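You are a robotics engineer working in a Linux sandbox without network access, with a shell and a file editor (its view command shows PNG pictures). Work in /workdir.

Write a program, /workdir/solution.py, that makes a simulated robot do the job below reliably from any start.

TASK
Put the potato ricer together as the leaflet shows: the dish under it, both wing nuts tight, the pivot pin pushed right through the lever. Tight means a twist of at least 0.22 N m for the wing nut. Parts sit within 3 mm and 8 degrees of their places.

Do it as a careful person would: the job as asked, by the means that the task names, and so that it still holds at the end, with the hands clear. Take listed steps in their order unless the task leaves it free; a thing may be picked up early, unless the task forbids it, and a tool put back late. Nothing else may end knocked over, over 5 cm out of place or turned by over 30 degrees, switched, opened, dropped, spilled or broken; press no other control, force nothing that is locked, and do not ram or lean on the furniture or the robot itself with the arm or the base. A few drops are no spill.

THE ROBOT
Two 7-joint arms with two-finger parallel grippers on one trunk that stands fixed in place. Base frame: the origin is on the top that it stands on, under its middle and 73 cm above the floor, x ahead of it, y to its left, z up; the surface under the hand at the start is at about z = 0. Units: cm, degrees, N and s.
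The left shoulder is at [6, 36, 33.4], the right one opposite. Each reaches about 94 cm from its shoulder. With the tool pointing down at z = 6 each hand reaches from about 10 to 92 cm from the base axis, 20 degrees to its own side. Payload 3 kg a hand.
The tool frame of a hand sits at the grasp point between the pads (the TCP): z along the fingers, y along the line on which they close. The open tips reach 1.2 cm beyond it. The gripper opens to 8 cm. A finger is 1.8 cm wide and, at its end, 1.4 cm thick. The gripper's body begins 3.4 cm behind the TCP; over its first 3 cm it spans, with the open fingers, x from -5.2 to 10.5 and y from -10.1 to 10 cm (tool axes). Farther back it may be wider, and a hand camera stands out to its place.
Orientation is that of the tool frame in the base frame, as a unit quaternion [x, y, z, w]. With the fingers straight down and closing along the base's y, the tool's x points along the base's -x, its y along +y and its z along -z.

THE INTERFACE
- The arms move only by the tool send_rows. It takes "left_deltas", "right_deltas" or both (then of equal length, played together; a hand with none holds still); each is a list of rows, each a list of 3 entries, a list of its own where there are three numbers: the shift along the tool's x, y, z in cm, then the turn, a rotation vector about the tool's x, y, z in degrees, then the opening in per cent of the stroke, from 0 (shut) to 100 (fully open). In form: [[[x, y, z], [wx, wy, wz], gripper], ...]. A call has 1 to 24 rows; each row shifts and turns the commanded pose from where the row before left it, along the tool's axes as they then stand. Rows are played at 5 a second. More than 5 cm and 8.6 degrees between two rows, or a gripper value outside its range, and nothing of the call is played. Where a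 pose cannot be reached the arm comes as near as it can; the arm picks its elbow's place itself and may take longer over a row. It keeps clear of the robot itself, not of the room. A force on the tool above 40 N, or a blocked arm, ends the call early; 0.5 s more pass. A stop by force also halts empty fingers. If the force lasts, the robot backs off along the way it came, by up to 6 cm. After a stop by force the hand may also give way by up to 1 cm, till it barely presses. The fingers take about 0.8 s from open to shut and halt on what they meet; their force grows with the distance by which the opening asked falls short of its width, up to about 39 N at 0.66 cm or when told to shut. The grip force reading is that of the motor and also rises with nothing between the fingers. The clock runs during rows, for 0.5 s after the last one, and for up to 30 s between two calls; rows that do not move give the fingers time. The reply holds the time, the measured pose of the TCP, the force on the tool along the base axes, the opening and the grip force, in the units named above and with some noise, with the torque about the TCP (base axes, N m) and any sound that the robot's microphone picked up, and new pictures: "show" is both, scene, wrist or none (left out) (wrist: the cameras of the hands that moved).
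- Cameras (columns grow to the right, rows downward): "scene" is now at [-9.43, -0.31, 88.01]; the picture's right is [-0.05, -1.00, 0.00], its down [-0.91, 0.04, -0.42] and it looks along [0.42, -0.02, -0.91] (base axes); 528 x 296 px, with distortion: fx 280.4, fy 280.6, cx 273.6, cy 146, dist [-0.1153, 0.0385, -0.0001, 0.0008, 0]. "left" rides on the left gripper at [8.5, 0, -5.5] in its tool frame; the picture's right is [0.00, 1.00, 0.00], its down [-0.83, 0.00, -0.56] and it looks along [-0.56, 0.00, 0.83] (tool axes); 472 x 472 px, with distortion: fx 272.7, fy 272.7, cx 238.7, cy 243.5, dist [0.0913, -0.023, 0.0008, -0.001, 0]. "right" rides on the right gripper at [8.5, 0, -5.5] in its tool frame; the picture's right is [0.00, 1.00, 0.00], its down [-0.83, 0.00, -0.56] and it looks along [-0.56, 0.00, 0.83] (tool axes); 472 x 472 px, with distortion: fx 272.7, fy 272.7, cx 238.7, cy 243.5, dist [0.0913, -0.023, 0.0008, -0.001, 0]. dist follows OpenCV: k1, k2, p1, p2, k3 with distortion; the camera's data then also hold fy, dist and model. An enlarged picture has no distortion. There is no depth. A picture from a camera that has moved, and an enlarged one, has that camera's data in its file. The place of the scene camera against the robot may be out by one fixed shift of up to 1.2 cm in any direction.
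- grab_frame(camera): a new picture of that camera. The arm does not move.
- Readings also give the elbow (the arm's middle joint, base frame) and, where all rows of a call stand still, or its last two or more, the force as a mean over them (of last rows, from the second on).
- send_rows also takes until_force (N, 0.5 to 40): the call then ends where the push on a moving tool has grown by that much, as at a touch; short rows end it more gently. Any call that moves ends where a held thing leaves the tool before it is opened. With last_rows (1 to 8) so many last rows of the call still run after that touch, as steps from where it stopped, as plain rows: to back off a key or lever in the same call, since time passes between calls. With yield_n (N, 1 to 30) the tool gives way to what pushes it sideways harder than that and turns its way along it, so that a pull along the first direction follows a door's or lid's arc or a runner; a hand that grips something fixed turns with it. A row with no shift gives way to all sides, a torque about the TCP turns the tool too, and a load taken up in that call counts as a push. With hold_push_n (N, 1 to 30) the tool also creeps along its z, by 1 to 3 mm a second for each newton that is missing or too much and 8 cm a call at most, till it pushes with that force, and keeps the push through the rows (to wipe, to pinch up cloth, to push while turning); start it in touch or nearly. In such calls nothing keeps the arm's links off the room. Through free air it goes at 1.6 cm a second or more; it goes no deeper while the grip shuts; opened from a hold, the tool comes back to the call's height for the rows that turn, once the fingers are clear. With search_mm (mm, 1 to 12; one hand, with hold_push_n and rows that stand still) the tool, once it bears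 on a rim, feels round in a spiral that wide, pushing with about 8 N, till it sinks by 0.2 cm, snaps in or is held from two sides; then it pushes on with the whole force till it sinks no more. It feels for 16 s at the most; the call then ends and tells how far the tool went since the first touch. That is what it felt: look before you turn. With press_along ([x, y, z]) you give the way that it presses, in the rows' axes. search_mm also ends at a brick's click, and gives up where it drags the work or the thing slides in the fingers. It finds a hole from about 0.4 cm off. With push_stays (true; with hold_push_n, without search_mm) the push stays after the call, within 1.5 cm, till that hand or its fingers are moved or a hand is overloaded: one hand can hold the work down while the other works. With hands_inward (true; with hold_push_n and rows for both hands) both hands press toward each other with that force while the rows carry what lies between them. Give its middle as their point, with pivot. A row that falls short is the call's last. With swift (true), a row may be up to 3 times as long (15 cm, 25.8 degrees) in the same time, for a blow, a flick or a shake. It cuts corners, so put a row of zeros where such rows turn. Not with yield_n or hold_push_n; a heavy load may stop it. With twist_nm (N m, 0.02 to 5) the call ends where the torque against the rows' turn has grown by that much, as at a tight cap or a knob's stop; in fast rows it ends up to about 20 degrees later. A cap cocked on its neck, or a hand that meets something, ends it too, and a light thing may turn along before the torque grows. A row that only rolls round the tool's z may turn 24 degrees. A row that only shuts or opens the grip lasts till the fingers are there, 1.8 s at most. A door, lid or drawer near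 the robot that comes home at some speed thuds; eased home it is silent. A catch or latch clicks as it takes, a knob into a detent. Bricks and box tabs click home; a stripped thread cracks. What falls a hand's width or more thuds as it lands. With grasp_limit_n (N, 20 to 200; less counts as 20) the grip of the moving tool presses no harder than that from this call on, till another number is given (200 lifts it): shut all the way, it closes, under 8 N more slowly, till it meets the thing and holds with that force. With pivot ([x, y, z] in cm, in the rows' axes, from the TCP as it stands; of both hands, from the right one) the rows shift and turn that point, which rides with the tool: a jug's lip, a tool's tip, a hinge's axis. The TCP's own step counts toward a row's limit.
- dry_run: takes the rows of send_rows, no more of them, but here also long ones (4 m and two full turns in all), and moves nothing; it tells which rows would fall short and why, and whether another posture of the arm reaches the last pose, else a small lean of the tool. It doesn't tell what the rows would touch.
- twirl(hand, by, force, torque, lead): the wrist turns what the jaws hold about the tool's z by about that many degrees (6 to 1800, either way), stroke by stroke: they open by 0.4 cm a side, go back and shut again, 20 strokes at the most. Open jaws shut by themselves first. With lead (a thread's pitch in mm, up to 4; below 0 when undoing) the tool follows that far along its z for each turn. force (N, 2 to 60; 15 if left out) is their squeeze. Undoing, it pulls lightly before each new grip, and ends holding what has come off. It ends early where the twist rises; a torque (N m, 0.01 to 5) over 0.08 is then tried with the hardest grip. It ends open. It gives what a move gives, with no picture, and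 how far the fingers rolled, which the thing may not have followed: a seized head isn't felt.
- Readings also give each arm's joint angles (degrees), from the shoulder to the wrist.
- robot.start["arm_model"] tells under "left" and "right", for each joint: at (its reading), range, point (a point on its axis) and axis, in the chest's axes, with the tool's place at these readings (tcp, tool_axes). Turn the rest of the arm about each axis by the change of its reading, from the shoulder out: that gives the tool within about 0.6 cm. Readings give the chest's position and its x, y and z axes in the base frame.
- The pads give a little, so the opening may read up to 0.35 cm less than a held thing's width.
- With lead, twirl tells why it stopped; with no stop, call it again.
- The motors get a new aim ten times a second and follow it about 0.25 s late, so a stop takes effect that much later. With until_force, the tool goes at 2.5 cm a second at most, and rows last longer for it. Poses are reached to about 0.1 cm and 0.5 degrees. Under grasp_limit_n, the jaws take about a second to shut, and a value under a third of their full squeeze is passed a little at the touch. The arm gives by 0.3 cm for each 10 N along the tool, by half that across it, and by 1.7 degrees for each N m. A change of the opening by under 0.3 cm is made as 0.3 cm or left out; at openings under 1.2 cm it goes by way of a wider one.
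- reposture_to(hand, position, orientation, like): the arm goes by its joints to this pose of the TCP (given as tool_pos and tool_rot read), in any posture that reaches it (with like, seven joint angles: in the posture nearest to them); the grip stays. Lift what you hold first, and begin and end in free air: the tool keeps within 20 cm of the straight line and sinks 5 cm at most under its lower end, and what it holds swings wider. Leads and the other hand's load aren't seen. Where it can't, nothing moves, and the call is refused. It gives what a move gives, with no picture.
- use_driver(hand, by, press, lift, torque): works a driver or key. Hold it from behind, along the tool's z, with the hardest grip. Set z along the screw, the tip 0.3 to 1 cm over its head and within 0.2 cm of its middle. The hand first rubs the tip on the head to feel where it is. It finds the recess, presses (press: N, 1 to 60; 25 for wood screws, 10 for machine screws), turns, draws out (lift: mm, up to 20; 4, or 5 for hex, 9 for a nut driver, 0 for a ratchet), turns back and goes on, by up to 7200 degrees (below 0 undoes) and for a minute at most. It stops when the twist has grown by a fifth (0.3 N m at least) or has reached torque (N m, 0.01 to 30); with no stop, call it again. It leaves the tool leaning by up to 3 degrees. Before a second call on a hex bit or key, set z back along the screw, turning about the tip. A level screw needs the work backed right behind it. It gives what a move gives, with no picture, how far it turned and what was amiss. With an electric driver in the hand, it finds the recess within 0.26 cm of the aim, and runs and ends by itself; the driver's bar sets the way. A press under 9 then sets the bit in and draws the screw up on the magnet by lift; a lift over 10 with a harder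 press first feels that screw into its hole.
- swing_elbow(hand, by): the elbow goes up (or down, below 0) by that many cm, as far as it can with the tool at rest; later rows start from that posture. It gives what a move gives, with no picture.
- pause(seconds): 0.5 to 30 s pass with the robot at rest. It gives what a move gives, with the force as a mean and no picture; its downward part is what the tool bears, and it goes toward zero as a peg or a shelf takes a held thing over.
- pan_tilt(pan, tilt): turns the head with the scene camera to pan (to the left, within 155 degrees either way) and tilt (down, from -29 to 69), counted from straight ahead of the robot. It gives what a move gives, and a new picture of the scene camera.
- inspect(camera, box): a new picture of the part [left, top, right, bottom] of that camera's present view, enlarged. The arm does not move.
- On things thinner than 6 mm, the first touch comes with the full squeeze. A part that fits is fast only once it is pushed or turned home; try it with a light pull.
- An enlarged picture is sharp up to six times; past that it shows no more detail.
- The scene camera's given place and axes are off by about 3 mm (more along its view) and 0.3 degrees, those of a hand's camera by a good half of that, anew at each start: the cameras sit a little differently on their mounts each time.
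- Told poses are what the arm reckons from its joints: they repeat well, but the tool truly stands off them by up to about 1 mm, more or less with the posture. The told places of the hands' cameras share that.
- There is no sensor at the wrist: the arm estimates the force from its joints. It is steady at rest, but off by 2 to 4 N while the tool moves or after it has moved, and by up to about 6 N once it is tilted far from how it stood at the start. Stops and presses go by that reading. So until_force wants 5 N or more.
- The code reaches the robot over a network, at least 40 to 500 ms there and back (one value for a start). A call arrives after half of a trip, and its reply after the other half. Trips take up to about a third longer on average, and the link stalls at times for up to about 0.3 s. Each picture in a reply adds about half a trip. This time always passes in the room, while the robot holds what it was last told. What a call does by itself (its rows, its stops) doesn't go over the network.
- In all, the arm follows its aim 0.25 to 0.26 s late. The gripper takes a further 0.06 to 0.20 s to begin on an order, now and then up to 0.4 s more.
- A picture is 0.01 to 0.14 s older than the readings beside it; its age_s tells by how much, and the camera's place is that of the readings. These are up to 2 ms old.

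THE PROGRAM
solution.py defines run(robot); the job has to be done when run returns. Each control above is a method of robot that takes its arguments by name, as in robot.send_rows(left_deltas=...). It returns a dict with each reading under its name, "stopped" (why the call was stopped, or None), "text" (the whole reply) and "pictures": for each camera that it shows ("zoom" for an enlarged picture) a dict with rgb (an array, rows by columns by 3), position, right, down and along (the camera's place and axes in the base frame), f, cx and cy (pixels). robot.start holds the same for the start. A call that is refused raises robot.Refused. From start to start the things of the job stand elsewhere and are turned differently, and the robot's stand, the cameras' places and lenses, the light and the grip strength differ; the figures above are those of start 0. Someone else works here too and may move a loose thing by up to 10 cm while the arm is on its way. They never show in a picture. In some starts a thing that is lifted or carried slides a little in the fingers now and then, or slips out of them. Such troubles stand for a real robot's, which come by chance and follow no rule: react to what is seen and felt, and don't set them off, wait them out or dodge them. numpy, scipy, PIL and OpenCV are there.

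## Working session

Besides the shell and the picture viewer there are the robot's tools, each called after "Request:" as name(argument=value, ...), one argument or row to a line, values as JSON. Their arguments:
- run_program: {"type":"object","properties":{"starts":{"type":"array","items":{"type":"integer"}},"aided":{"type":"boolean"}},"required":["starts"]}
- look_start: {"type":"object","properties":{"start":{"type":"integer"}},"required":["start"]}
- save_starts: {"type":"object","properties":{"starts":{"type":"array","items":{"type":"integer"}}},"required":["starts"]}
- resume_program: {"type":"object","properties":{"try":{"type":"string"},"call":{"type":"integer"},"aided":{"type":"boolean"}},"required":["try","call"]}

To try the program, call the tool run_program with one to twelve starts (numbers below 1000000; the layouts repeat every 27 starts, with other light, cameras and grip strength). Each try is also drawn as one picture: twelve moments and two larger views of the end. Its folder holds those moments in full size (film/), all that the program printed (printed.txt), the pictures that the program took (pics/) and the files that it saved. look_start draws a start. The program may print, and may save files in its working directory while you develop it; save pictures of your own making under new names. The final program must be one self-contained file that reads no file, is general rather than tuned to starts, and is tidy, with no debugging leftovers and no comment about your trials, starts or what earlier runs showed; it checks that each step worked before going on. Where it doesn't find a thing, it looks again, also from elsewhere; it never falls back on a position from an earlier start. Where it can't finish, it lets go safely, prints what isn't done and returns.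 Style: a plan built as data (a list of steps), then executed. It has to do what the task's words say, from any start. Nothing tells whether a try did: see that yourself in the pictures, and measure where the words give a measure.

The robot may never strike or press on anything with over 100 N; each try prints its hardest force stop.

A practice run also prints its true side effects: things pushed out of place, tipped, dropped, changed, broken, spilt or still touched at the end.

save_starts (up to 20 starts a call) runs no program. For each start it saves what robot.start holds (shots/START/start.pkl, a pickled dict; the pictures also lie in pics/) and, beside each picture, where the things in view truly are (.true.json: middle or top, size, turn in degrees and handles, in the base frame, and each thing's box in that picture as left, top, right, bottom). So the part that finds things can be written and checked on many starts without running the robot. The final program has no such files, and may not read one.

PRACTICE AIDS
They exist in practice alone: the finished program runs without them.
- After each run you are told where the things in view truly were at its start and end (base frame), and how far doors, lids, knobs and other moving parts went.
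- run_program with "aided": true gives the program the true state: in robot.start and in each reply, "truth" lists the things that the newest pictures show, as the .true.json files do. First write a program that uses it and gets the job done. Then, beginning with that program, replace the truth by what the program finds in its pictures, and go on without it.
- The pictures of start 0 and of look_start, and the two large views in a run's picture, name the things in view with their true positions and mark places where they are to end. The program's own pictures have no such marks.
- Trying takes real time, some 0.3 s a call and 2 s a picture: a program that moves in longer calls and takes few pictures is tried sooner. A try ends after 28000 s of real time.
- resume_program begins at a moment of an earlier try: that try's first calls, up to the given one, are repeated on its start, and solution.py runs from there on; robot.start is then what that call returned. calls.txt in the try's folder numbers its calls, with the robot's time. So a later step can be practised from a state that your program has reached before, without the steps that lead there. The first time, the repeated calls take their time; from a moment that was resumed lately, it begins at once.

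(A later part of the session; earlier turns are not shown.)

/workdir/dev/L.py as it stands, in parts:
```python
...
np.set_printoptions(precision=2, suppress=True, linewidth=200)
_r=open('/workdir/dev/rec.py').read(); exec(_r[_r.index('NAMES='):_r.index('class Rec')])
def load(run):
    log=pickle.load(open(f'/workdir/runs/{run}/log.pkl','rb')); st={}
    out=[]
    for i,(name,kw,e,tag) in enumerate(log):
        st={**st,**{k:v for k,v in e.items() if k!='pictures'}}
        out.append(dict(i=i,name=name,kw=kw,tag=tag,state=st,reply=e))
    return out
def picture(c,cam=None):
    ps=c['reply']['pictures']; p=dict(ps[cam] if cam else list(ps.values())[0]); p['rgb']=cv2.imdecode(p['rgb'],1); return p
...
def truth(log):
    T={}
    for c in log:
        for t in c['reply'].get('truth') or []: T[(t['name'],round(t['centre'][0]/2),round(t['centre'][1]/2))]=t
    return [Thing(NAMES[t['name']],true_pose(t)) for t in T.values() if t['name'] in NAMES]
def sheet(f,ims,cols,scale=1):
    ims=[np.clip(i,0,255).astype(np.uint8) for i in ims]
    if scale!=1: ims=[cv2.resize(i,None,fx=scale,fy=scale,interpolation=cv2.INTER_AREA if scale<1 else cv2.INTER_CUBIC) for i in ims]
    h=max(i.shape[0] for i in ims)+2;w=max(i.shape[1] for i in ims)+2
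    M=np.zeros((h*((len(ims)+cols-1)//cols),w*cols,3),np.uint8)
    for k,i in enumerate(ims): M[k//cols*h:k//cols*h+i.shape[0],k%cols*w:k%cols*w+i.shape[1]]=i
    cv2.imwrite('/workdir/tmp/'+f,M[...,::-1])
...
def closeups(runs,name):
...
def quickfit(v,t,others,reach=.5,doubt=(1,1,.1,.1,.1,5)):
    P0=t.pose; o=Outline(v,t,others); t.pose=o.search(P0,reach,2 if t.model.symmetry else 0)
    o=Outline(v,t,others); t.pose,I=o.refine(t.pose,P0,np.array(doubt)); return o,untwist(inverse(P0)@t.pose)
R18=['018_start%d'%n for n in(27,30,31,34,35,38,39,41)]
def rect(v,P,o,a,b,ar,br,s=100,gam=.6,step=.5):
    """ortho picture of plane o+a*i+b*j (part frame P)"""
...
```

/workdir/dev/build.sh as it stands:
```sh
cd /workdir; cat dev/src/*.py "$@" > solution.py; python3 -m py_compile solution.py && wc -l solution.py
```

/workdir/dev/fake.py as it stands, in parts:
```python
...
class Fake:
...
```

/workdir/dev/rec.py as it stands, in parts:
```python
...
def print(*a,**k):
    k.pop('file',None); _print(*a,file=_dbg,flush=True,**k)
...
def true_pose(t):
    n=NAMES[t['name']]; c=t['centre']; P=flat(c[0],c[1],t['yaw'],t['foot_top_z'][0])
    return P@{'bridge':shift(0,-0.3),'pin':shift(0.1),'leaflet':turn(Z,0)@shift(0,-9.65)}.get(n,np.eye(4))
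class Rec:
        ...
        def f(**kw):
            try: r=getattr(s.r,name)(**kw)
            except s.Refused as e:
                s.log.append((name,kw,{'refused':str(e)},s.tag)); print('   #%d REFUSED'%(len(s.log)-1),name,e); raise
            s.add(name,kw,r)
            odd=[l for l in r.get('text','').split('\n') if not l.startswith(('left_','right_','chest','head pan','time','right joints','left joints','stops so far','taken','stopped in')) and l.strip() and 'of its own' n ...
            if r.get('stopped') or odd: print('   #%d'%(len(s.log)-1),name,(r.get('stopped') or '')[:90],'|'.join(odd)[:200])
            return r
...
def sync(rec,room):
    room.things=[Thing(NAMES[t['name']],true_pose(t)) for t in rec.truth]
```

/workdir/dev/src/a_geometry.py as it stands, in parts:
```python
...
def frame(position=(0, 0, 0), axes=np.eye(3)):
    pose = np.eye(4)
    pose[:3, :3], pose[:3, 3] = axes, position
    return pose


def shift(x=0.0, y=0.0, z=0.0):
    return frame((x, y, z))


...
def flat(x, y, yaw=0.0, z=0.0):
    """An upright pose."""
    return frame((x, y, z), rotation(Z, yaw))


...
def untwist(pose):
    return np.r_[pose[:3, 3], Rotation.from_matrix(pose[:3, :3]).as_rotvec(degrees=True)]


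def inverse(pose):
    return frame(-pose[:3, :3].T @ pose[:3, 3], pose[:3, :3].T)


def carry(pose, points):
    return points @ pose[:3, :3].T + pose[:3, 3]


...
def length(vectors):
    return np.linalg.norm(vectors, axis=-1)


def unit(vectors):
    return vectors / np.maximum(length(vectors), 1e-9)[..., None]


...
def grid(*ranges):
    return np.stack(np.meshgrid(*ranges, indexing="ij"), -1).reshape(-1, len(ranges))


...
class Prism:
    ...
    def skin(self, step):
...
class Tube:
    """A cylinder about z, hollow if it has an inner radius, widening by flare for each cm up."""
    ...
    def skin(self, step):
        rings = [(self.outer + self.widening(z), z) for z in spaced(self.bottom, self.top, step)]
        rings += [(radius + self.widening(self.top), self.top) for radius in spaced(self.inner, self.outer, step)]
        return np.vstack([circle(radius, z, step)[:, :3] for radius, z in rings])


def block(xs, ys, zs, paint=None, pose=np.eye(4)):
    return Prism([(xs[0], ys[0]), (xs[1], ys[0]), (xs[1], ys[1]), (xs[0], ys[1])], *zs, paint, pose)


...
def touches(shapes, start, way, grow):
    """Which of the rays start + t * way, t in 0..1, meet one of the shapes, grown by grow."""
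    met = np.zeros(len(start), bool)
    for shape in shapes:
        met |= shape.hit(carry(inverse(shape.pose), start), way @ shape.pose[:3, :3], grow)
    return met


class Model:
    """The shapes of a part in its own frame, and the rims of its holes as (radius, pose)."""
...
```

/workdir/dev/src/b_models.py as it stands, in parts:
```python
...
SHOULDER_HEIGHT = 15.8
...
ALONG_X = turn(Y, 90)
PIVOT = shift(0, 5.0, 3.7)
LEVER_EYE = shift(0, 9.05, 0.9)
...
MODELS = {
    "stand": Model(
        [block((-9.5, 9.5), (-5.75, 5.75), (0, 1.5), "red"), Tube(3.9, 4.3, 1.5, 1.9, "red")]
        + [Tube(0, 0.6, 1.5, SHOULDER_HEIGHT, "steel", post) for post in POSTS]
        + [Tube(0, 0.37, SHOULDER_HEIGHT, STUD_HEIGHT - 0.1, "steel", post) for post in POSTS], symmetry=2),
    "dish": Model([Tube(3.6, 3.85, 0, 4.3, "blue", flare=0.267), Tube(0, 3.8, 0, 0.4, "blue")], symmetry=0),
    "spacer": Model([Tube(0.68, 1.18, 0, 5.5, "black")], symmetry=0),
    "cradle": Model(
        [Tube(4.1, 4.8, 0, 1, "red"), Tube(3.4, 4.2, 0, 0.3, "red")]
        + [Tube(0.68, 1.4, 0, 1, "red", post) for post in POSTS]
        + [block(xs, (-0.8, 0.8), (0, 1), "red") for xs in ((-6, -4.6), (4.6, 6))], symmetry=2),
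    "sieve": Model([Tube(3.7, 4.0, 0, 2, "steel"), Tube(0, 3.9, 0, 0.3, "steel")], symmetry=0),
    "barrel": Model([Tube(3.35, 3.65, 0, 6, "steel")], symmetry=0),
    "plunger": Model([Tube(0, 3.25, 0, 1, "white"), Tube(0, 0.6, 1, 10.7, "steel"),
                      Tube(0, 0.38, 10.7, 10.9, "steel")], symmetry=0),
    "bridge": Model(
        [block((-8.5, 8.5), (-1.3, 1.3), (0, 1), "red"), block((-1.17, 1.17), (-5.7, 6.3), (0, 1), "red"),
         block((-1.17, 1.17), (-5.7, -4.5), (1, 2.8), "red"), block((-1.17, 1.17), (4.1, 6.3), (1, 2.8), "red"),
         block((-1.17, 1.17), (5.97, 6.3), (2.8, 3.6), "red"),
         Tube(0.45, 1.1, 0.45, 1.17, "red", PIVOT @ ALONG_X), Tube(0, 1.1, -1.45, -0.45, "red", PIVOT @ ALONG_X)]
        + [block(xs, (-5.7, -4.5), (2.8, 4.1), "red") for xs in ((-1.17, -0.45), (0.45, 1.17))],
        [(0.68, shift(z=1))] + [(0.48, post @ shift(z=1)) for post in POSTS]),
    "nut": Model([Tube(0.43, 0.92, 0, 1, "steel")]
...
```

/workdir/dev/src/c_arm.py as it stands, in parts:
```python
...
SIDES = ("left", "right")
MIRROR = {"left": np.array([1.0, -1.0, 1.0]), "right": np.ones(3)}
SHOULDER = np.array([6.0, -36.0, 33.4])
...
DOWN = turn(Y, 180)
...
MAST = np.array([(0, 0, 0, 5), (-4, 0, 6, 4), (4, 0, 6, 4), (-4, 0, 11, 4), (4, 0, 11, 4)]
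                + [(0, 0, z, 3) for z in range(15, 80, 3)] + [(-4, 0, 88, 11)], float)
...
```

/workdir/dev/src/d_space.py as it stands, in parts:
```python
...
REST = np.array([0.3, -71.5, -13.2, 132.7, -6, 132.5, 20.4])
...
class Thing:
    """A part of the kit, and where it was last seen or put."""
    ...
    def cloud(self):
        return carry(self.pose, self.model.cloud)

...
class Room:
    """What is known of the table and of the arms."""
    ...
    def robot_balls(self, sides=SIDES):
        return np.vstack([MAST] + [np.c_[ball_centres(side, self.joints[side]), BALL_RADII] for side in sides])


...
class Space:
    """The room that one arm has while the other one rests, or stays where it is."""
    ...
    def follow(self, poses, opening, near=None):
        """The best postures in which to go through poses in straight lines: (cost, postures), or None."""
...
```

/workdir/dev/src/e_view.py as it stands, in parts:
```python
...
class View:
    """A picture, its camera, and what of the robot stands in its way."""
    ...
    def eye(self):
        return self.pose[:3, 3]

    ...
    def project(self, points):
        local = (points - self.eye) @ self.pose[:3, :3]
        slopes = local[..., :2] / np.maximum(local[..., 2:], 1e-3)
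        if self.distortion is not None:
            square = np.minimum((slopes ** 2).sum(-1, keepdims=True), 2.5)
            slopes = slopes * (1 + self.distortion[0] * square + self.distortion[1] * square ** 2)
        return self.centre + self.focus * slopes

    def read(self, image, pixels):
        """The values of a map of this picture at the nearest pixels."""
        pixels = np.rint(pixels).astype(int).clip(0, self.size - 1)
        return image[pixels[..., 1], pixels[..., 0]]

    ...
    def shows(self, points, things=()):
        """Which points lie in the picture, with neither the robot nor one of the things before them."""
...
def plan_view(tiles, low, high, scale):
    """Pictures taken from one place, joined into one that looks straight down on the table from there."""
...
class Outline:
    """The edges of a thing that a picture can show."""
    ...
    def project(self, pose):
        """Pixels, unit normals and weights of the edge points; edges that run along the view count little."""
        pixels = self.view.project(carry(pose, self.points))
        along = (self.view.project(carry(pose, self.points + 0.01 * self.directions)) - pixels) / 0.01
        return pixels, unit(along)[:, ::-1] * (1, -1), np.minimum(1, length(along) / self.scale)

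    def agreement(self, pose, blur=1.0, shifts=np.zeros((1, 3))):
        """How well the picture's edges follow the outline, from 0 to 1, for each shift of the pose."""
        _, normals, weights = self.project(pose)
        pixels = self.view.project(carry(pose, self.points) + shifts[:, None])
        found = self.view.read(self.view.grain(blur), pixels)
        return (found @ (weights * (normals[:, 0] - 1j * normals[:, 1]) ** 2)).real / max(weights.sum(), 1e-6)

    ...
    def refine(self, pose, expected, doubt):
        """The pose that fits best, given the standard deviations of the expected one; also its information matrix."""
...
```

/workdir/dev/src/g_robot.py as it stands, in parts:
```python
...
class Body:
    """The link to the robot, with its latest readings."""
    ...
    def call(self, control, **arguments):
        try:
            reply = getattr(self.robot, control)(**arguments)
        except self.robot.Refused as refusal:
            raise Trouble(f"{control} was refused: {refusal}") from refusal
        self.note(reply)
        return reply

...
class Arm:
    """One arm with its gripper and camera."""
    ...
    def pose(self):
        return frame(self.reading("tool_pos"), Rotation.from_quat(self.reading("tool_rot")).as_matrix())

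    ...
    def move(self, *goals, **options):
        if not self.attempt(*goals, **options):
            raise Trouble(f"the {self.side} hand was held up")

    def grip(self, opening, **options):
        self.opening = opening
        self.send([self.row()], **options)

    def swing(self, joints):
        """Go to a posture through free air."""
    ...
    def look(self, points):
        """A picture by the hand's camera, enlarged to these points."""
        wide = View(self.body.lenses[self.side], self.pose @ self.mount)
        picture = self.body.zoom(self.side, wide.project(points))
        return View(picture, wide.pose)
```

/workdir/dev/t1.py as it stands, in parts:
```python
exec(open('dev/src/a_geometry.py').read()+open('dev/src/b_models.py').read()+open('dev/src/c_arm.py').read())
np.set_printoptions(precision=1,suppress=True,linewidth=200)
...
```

View /workdir/tmp/a.png

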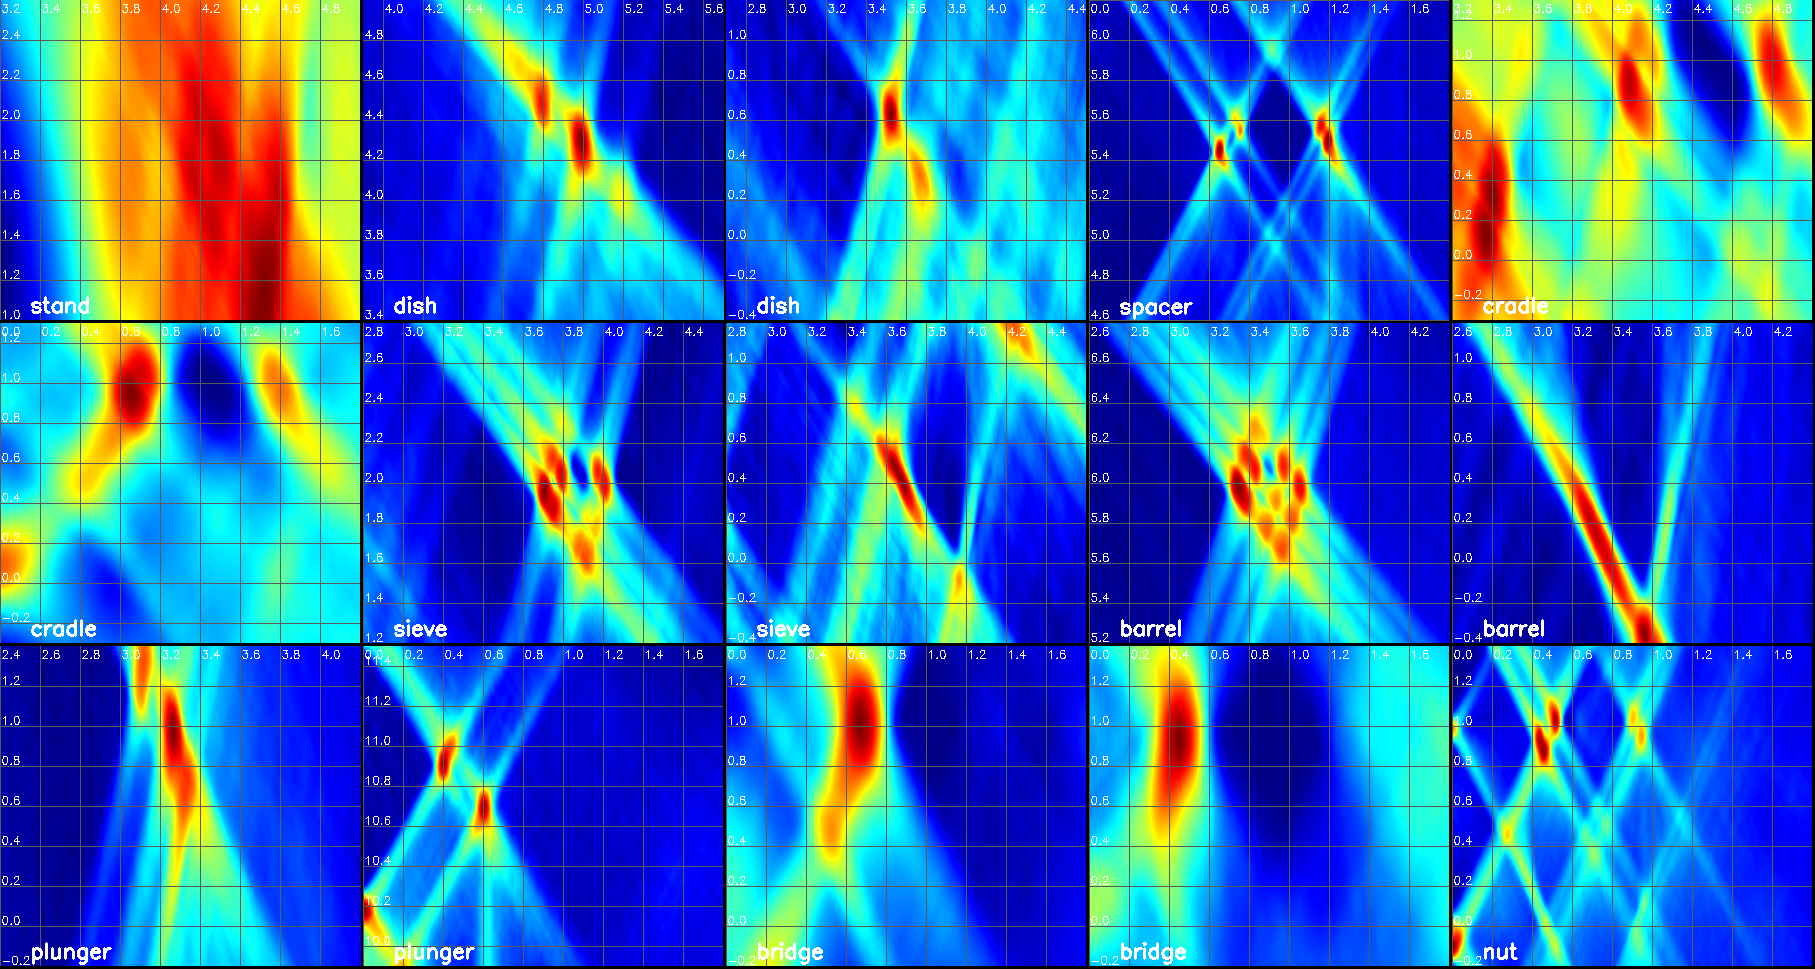

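```bash
cd /workdir; cat > tmp/v1.py <<'E'
exec(open('/workdir/dev/L.py').read())
ims=[]
for name,z,ar,br,s,k in [('stand',1.5,(-10.5,10.5),(-6.5,6.5),45,(0,5)),('bridge',1,(-9,9),(-6.5,7),45,(2,4)),('cradle',1,(-9,9),(-5.5,5.5),50,(0,3))]:
    C=closeups(R18,name)
    for j in k:
        v,t,o=C[j]; quickfit(v,t,o); ims.append(rect(v,t.pose,(0,0,z),X,Y,ar,br,s,.8,1))
sheet('a.png',ims,2)
E
python3 tmp/v1.py
```

```text
(no output)
```

View /workdir/tmp/a.png

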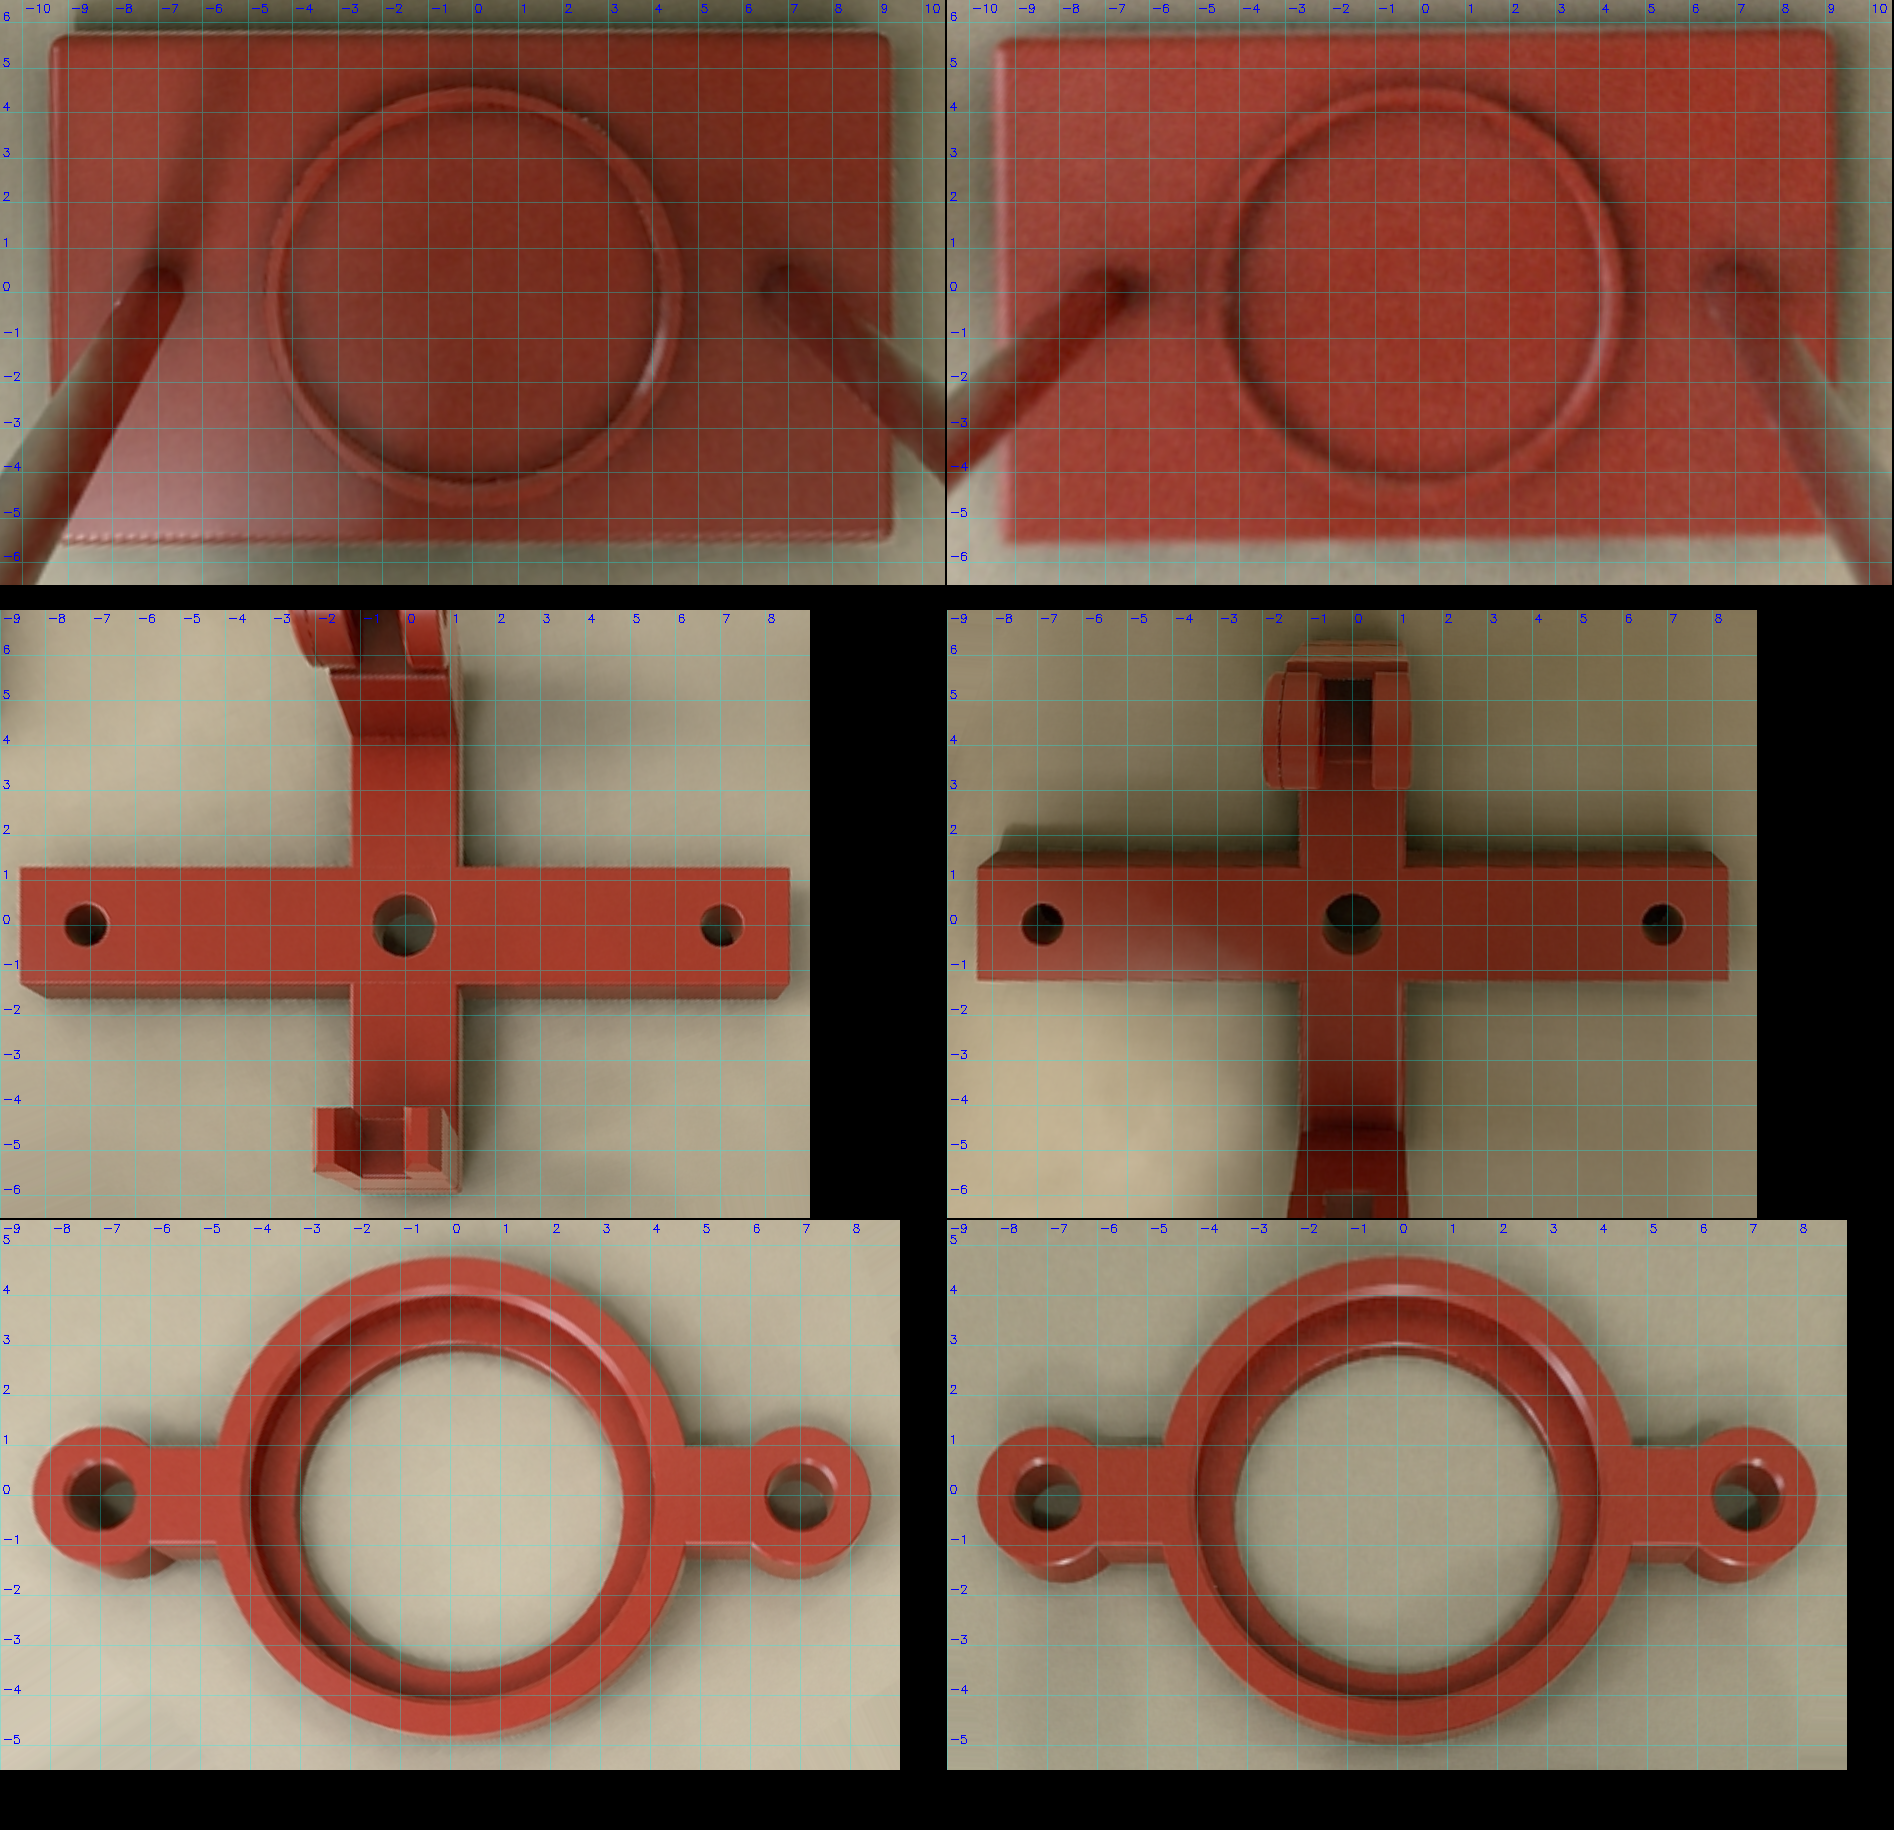

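```bash
cd /workdir; python3 - <<'E'
p='dev/src/b_models.py'; s=open(p).read()
s=s.replace('shift(0, 5.0, 3.7)','shift(0, 5.1, 3.7)')
s=s.replace('block((-9.5, 9.5), (-5.75, 5.75), (0, 1.5), "red"), Tube(3.9, 4.3, 1.5, 1.9, "red")','block((-9.42, 9.42), (-5.67, 5.67), (0.08, 1.42), "red"), Tube(4.2, 4.55, 1.42, 1.8, "red")')
s=s.replace('Tube(0, 0.6, 1.5, SHOULDER_HEIGHT','Tube(0, 0.6, 1.42, SHOULDER_HEIGHT')
s=s.replace('Model([Tube(3.6, 3.85, 0, 4.3, "blue", flare=0.267), Tube(0, 3.8, 0, 0.4, "blue")], symmetry=0)','Model([Tube(3.6, 3.85, 0, 4.3, "blue", flare=0.267), Tube(0, 3.8, 0, 0.5, "blue")],\n                  [(3.53, shift(z=0.5))], symmetry=0)')
s=s.replace('Tube(0.68, 1.18, 0, 5.5','Tube(0.68, 1.17, 0, 5.47')
s=s.replace('Tube(4.1, 4.8, 0, 1, "red"), Tube(3.4, 4.2, 0, 0.3, "red")','Tube(4.1, 4.77, 0, 0.97, "red"), Tube(3.42, 4.2, 0, 0.3, "red")').replace('Tube(0.68, 1.4, 0, 1, "red", post)','Tube(0.68, 1.38, 0, 0.97, "red", post)').replace('(-0.8, 0.8), (0, 1)','(-0.98, 0.98), (0, 0.97)')
s=s.replace('(-5.7, 6.3)','(-5.7, 6.4)').replace('(4.1, 6.3)','(4.2, 6.4)').replace('(5.97, 6.3)','(6.07, 6.4)').replace('(-1.3, 1.3)','(-1.29, 1.29)').replace('(0.48, post','(0.46, post')
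s=s.replace('Tube(3.7, 4.0, 0, 2,','Tube(3.72, 3.99, 0, 1.97,').replace('Tube(3.35, 3.65, 0, 6,','Tube(3.37, 3.63, 0, 5.97,').replace('Tube(0, 3.25, 0, 1,','Tube(0, 3.27, 0, 1,')
open(p,'w').write(s)
p='dev/rec.py'; s=open(p).read(); s=s.replace("'bridge':shift(0,-0.3)","'bridge':shift(0,-0.35)"); open(p,'w').write(s)
E
cat > tmp/v3.py <<'E'
exec(open('/workdir/dev/L.py').read())
B=MODELS['bridge']
def part(m,idx,holes=()):
    t=Thing('bridge',np.eye(4)); t.model=Model([m.shapes[i] for i in idx],holes); return t
for name,subs in (('bridge',[(0,),(5,6),(2,7,8)]),('lever',[(0,),(1,),(2,)])):
  D=[]
  for v,t,o in closeups(R18,name):
    ol,d=quickfit(v,t,o,doubt=(1,1,.15,.1,.1,5)); row=[]
    for idx in subs:
        p=part(t.model,idx,t.model.holes if idx==(0,) else ()); p.pose=t.pose
        ou=Outline(v,p,o,3); keep=~touches(t.model.shapes,ou.points,carry(inverse(t.pose),v.eye)-ou.points,-.02); ou.points,ou.directions=ou.points[keep],ou.directions[keep]
        P,I=ou.refine(t.pose,t.pose,np.array([.3,.3,.01,.01,.01,.01])); row+=list(untwist(inverse(t.pose)@P)[:2])
    D.append(row+list(d[[0,1,2,5]])+[ol.agreement(t.pose)[0]])
  D=np.array(D); print(name,'\n',np.median(D,0),'\n',D.std(0))
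for name in ('stand','dish','spacer','cradle','sieve','barrel','plunger','nut','pin'):
  D=[]
  for v,t,o in closeups(R18,name):
    ol,d=quickfit(v,t,o,doubt=(1,1,.5,.1,.1,5)); D.append(list(d[[0,1,2,5]])+[ol.agreement(t.pose)[0]])
  D=np.array(D); print(name,np.median(D,0),D.std(0),D[:,-1].min())
E
time python3 tmp/v3.py
```

```text
bridge 
 [-0.    0.01  0.   -0.07  0.04 -0.05  0.    0.05 -0.13  0.25  0.75] 
 [0.03 0.01 0.02 0.06 0.06 0.05 0.13 0.12 0.11 0.24 0.03]
lever 
 [-0.   -0.    0.   -0.08  0.01 -0.05 -0.04  0.   -0.03  0.29  0.65] 
 [0.02 0.01 0.01 0.06 0.03 0.07 0.12 0.14 0.07 0.43 0.08]
stand [ 0.04 -0.02 -0.13 -0.06  0.72] [0.15 0.17 0.17 0.32 0.03] 0.6875011820572263
dish [ 0.03  0.04 -0.13 -0.    0.69] [0.12 0.12 0.15 0.   0.11] 0.470911010471495
spacer [-0.07  0.07  0.07 -0.    0.74] [0.12 0.14 0.26 0.03 0.03] 0.677366441965242
cradle [-0.01  0.03 -0.09  0.06  0.88] [0.12 0.11 0.2  0.36 0.04] 0.7288019801427108
sieve [ 0.05 -0.   -0.14 -0.    0.79] [0.12 0.14 0.12 0.01 0.04] 0.7021066234580856
barrel [-0.02  0.01 -0.16 -0.01  0.85] [0.11 0.13 0.08 0.05 0.11] 0.5132858331480198
plunger [ 0.04 -0.04 -0.09  0.    0.82] [0.12 0.12 0.19 0.01 0.03] 0.7632204394465686
nut [-0.02  0.   -0.02  0.15  0.48] [0.13 0.13 0.19 0.33 0.08] 0.3564317428723552
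pin [ 0.01  0.03  0.03 -0.21  0.65] [0.14 0.08 0.2  0.31 0.07] 0.488942063772104
real	0m22.147s
user	0m38.560s
sys	0m1.052s
```

```bash
cd /workdir; cat >> dev/L.py <<'E'
def mosaic(run,tag='scene',side=None):
    log=load(run); cs=[c for c in log if c['tag']==tag and c['name']=='inspect' and (side is None or c['kw']['camera']==side)]
    room=Room(); room.joints={s:np.array(cs[0]['state'][s+'_joint angles']) for s in SIDES}
    tiles=[View(picture(c),balls=room.robot_balls()[len(MAST):]) for c in cs]
    return tiles,truth(log)
E
cat > tmp/v1.py <<'E'
exec(open('/workdir/dev/L.py').read())
ims=[]
for run in R18:
    tiles,T=mosaic(run); t0=time.time(); v=plan_view(tiles,(-6,-85),(90,85),9); print(time.time()-t0)
    pts=grid(np.arange(90,-6,-1/3),np.arange(85,-85,-1/3),[0]); m=v.shows(pts).reshape(288,-1); m=cv2.resize(np.uint8(m),tuple(v.size))>0
    im=255*(v.rgb/255)**.8; im[~m]*=.6; ims.append(im)
sheet('a.png',ims,2,.6)
E
python3 tmp/v1.py
```

```text
0.5912559032440186
0.6316051483154297
0.6233851909637451
0.6403260231018066
0.6245694160461426
0.6572513580322266
0.5594141483306885
0.6030259132385254
```

View /workdir/tmp/a.png

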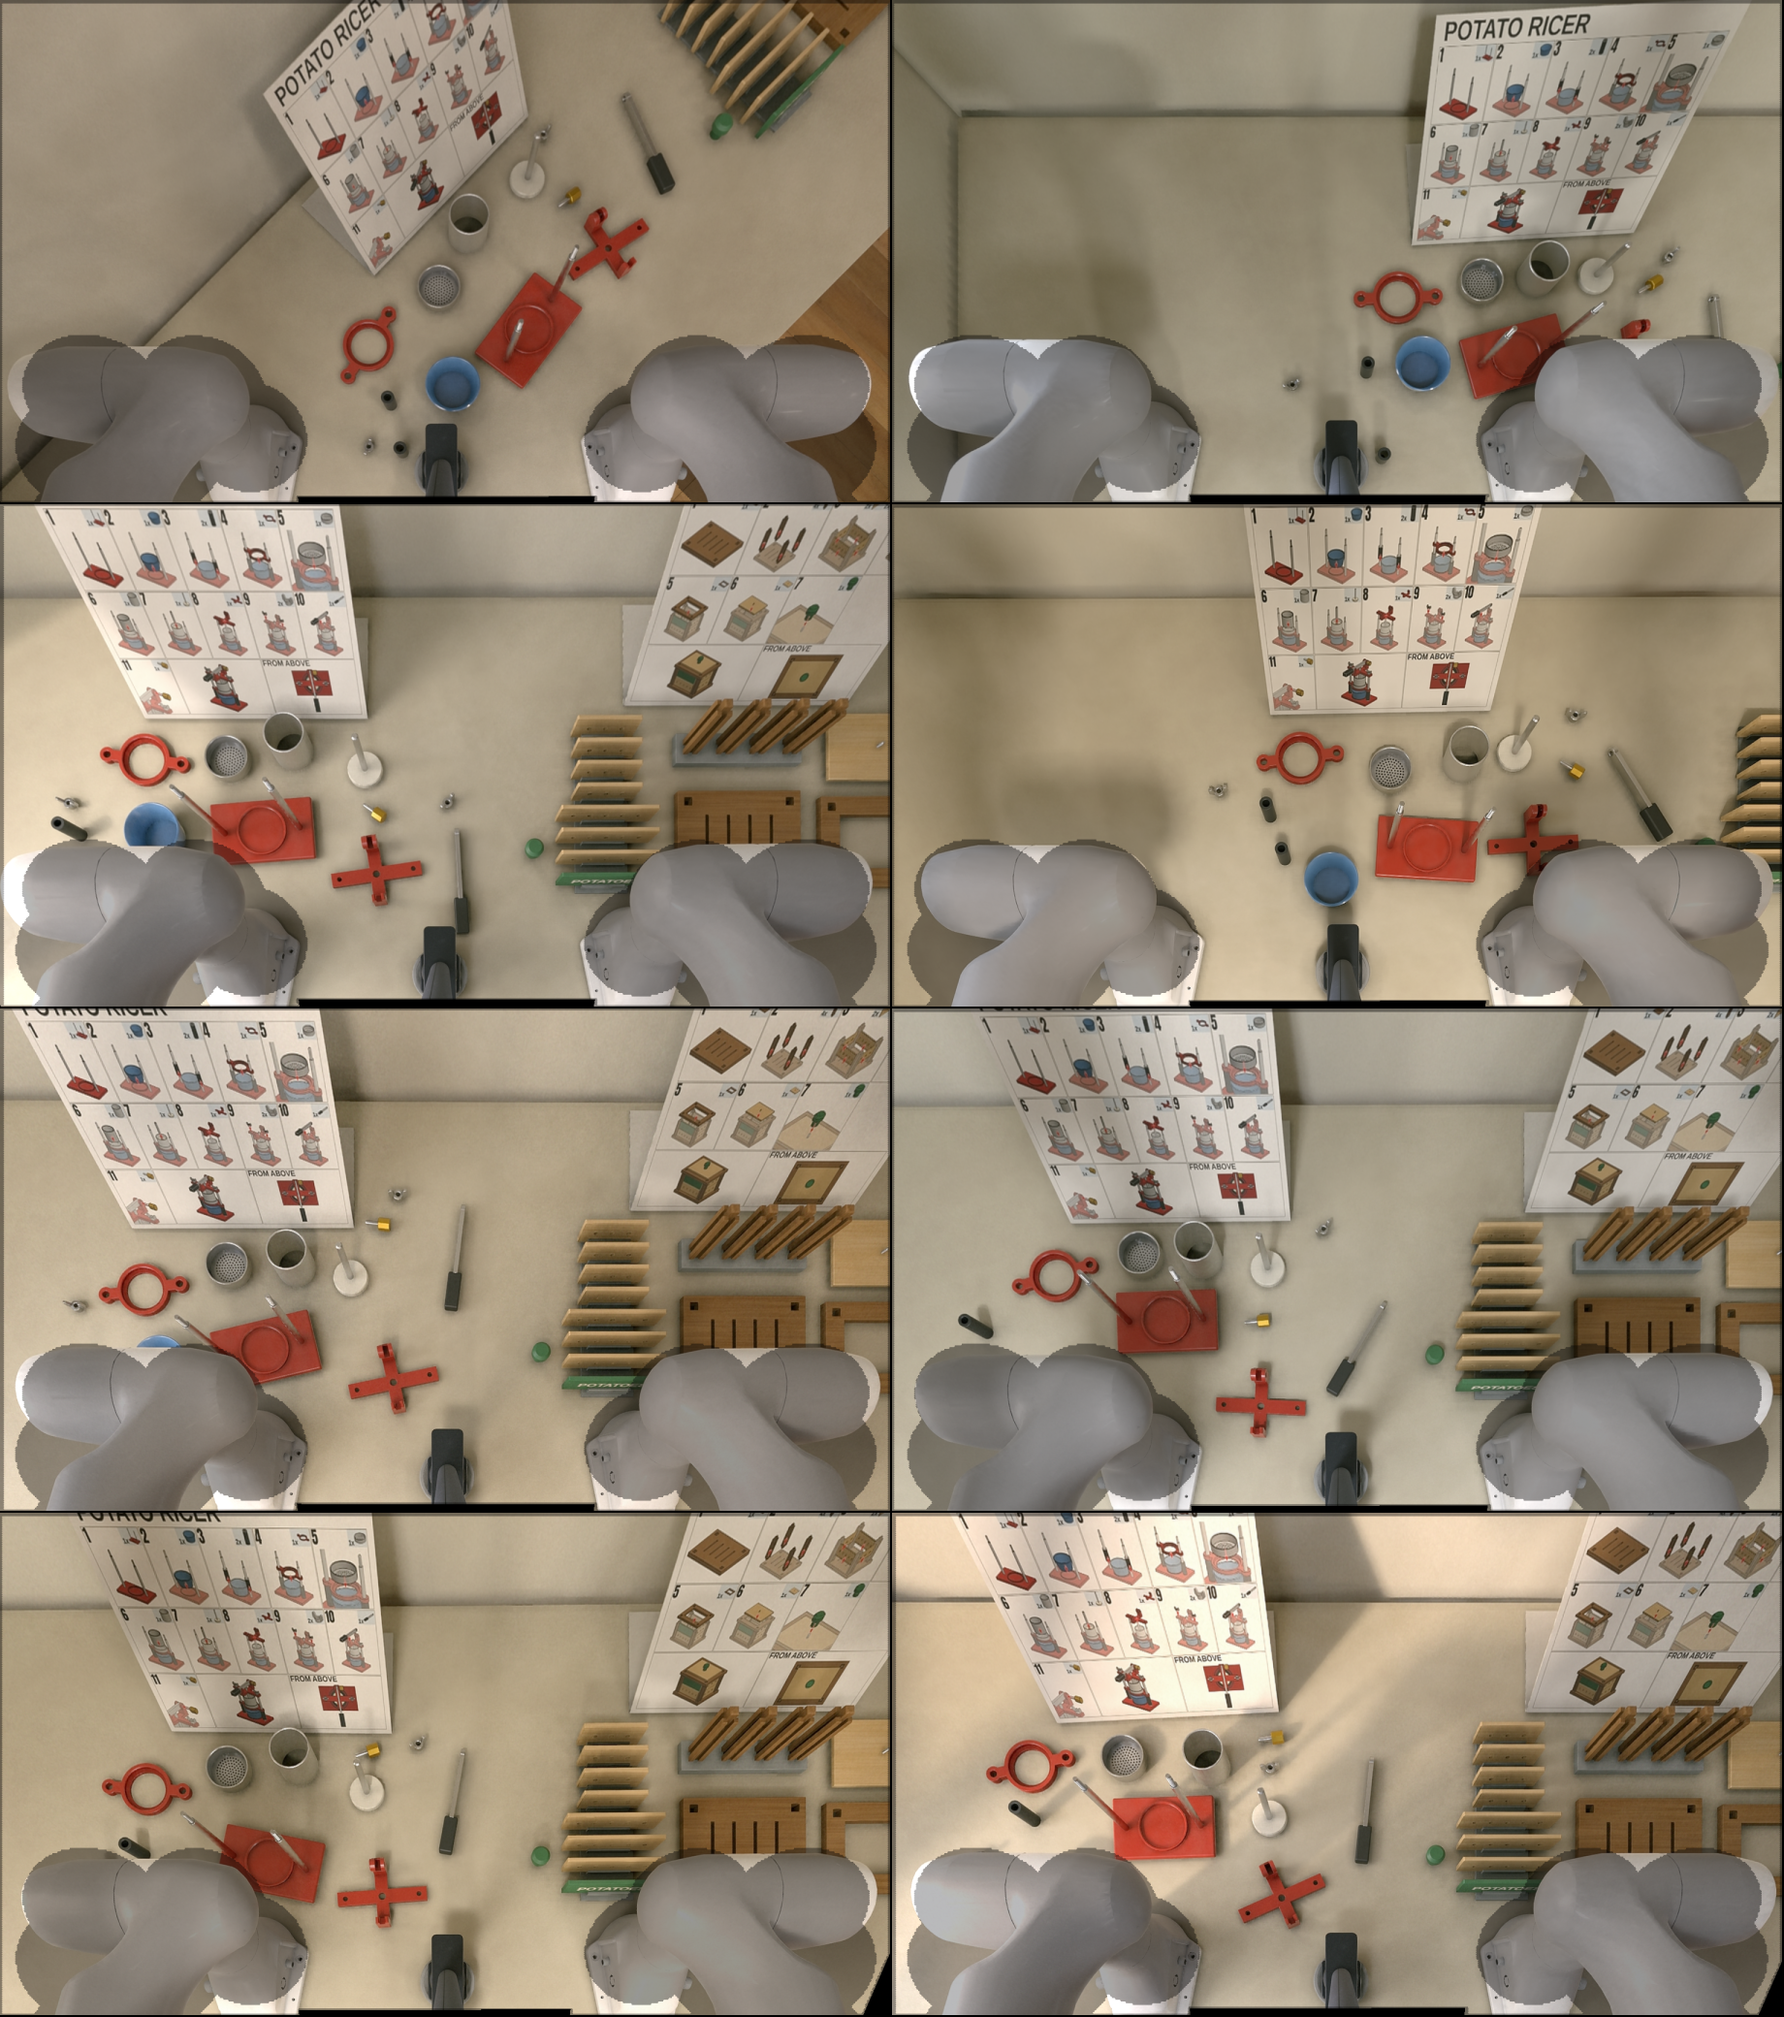

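```bash
cd /workdir; cat > tmp/v1.py <<'E'
exec(open('/workdir/dev/L.py').read())
S={}
for run in R18:
    tiles,T=mosaic(run); v=plan_view(tiles,(-6,-85),(90,85),9)
    pts=grid(np.arange(10,60,1.),np.arange(-60,60,1.),[0]); tab=np.median(v.read(v.rgb,v.project(pts[v.shows(pts)])),0)
    F=np.log((v.rgb+10)/(tab+10)); F=np.dstack([F[...,0]-F[...,1],F[...,2]-F[...,1],F.max(-1)])
    S.setdefault('table',[]).append(v.read(F,v.project(pts[v.shows(pts,T)]))); print(run,tab)
    for t in T:
        for sh in t.model.shapes:
            P=carry(t.pose@sh.pose,sh.skin(.3)); P=P[v.shows(P,T)]
            S.setdefault(t.name+'/'+sh.paint,[]).append(v.read(F,v.project(P)))
for k,a in sorted(S.items()):
    a=np.vstack(a); print(k.ljust(16),len(a),*np.percentile(a,[10,25,50,75,90],axis=0).T)
E
python3 tmp/v1.py
```

```text
018_start27 [126.33 111.29  89.48]
018_start30 [122.   112.23  89.98]
018_start31 [148.77 132.19 109.78]
018_start34 [152.66 132.74 101.45]
018_start35 [151.27 133.55 106.29]
018_start38 [140.79 129.6  108.37]
018_start39 [151.19 131.6  100.62]
018_start41 [154.69 135.45 111.23]
barrel/steel     6939 [-0.04 -0.03 -0.02 -0.01  0.01] [-0.07 -0.04 -0.01  0.02  0.05] [-0.51 -0.35 -0.21 -0.12 -0.02]
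bridge/red       13459 [-0.    0.27  0.85  0.99  1.05] [-0.18 -0.15 -0.1  -0.04  0.01] [-0.56 -0.32 -0.11 -0.01  0.06]
cradle/red       8183 [0.   0.12 0.8  0.92 0.99] [-0.19 -0.14 -0.09 -0.01  0.01] [-0.44 -0.26 -0.07  0.03  0.14]
dish/blue        3052 [-0.51 -0.4  -0.36 -0.06 -0.02] [-0.01  0.07  0.42  0.46  0.48] [-0.55 -0.32 -0.15 -0.03  0.13]
leaflet/white    107810 [-0.06 -0.05 -0.04 -0.02  0.08] [0.02 0.07 0.1  0.11 0.13] [-0.26  0.07  0.32  0.47  0.53]
lever/black      3069 [-0.13 -0.12 -0.1  -0.04 -0.02] [-0.07 -0.03  0.    0.02  0.05] [-1.23 -1.1  -0.97 -0.5  -0.04]
lever/steel      3927 [-0.04 -0.03 -0.03 -0.02 -0.01] [-0.08 -0.03  0.02  0.05  0.06] [-0.68 -0.38 -0.12 -0.04  0.01]
nut/steel        1838 [-0.05 -0.03 -0.02 -0.01 -0.  ] [-0.05 -0.01  0.01  0.04  0.09] [-0.49 -0.29 -0.15  0.    0.13]
pin/brass        1081 [-0.02  0.01  0.13  0.19  0.22] [-1.17 -0.97 -0.61 -0.05 -0.01] [-0.4  -0.27 -0.15 -0.03  0.29]
pin/steel        533 [-0.06 -0.03 -0.02 -0.    0.04] [-0.15 -0.02  0.    0.05  0.13] [-0.44 -0.3  -0.15 -0.01  0.26]
plunger/steel    2435 [-0.05 -0.04 -0.02 -0.01  0.  ] [-0.01  0.    0.04  0.06  0.08] [-0.23 -0.11  0.05  0.15  0.33]
plunger/white    3824 [-0.05 -0.04 -0.03 -0.02 -0.01] [-0.01  0.03  0.06  0.07  0.08] [-0.18 -0.02  0.2   0.37  0.41]
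sieve/steel      6325 [-0.08 -0.06 -0.04 -0.01  0.  ] [-0.06 -0.01  0.05  0.1   0.12] [-0.72 -0.49 -0.27 -0.07  0.06]
spacer/black     3014 [-0.12 -0.09 -0.04 -0.02 -0.01] [-0.08 -0.03  0.    0.03  0.05] [-1.2  -0.93 -0.61 -0.02  0.2 ]
stand/red        22476 [0.05 0.78 0.89 0.97 1.03] [-0.18 -0.15 -0.11 -0.07 -0.02] [-0.37 -0.27 -0.13  0.    0.1 ]
stand/steel      7204 [-0.03 -0.    0.23  0.84  0.96] [-0.16 -0.11 -0.03  0.01  0.06] [-0.45 -0.32 -0.17 -0.01  0.23]
table            32921 [-0.03 -0.02 -0.01  0.    0.08] [-0.17 -0.03 -0.01  0.01  0.03] [-0.43 -0.16  0.02  0.1   0.18]
```

```bash
cd /workdir; cat > dev/d3.py <<'E'
def work(rec):
    room=Room(); body=Body(rec,room); arms={s:Arm(body,s) for s in SIDES}
    for s,a in arms.items():
        out=(a.pose[:3,3]-SHOULDER*MIRROR[s])*(1,1,0)
        up=shift(z=40-a.pose[2,3])@a.pose
        a.move(up,frame(unit(out)*min(0,45-length(out)))@up)
    for s in sorted(SIDES,key=lambda s:abs(arms[s].pose[1,3])): arms[s].swing(REST)
    body.call('pan_tilt',pan=0,tilt=64); sync(rec,room)
    for s,a in arms.items():
        for w in (4,2):
            a.grip(w); rec.tag='fingers'; a.look(carry(a.pose,grid([-1.5,1.5],[-w/2-2,w/2+2],[-1.5,1.5])))
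        best=None; sp=Space(room,s)
        for t in room.things:
            if t.name not in('cradle','bridge','sieve'): continue
            for yaw in range(0,360,30):
                Ts=[flat(*t.pose[:2,3],yaw+d,11)@DOWN for d in (-90,-45,0,45,90)]; f=sp.follow(Ts,4,a.joints)
                if f and (best is None or f[0]<best[0]): best=(f[0],f[1][0],Ts,t)
        if best:
            a.grip(8); a.swing(best[1]); pts=best[3].cloud()
            for T in best[2][::2]:
                a.move(T); rec.tag=best[3].name; a.look(np.vstack([pts+[.5,.5,0],pts-[.5,.5,0]]))
            a.grip(4); rec.tag='fingers'; a.look(carry(a.pose,grid([-1.5,1.5],[-4,4],[-1.5,1.5])))
            a.move(shift(z=10)@a.pose); a.swing(REST)
E
bash dev/build.sh dev/rec.py dev/d3.py;  python3 -c "
import os;os.chdir('/workdir/tmp')
exec(open('/workdir/dev/fake.py').read());G=load();G['run'](Fake(G,11))"; cat tmp/dbg.txt
```

```text
915 solution.py
```

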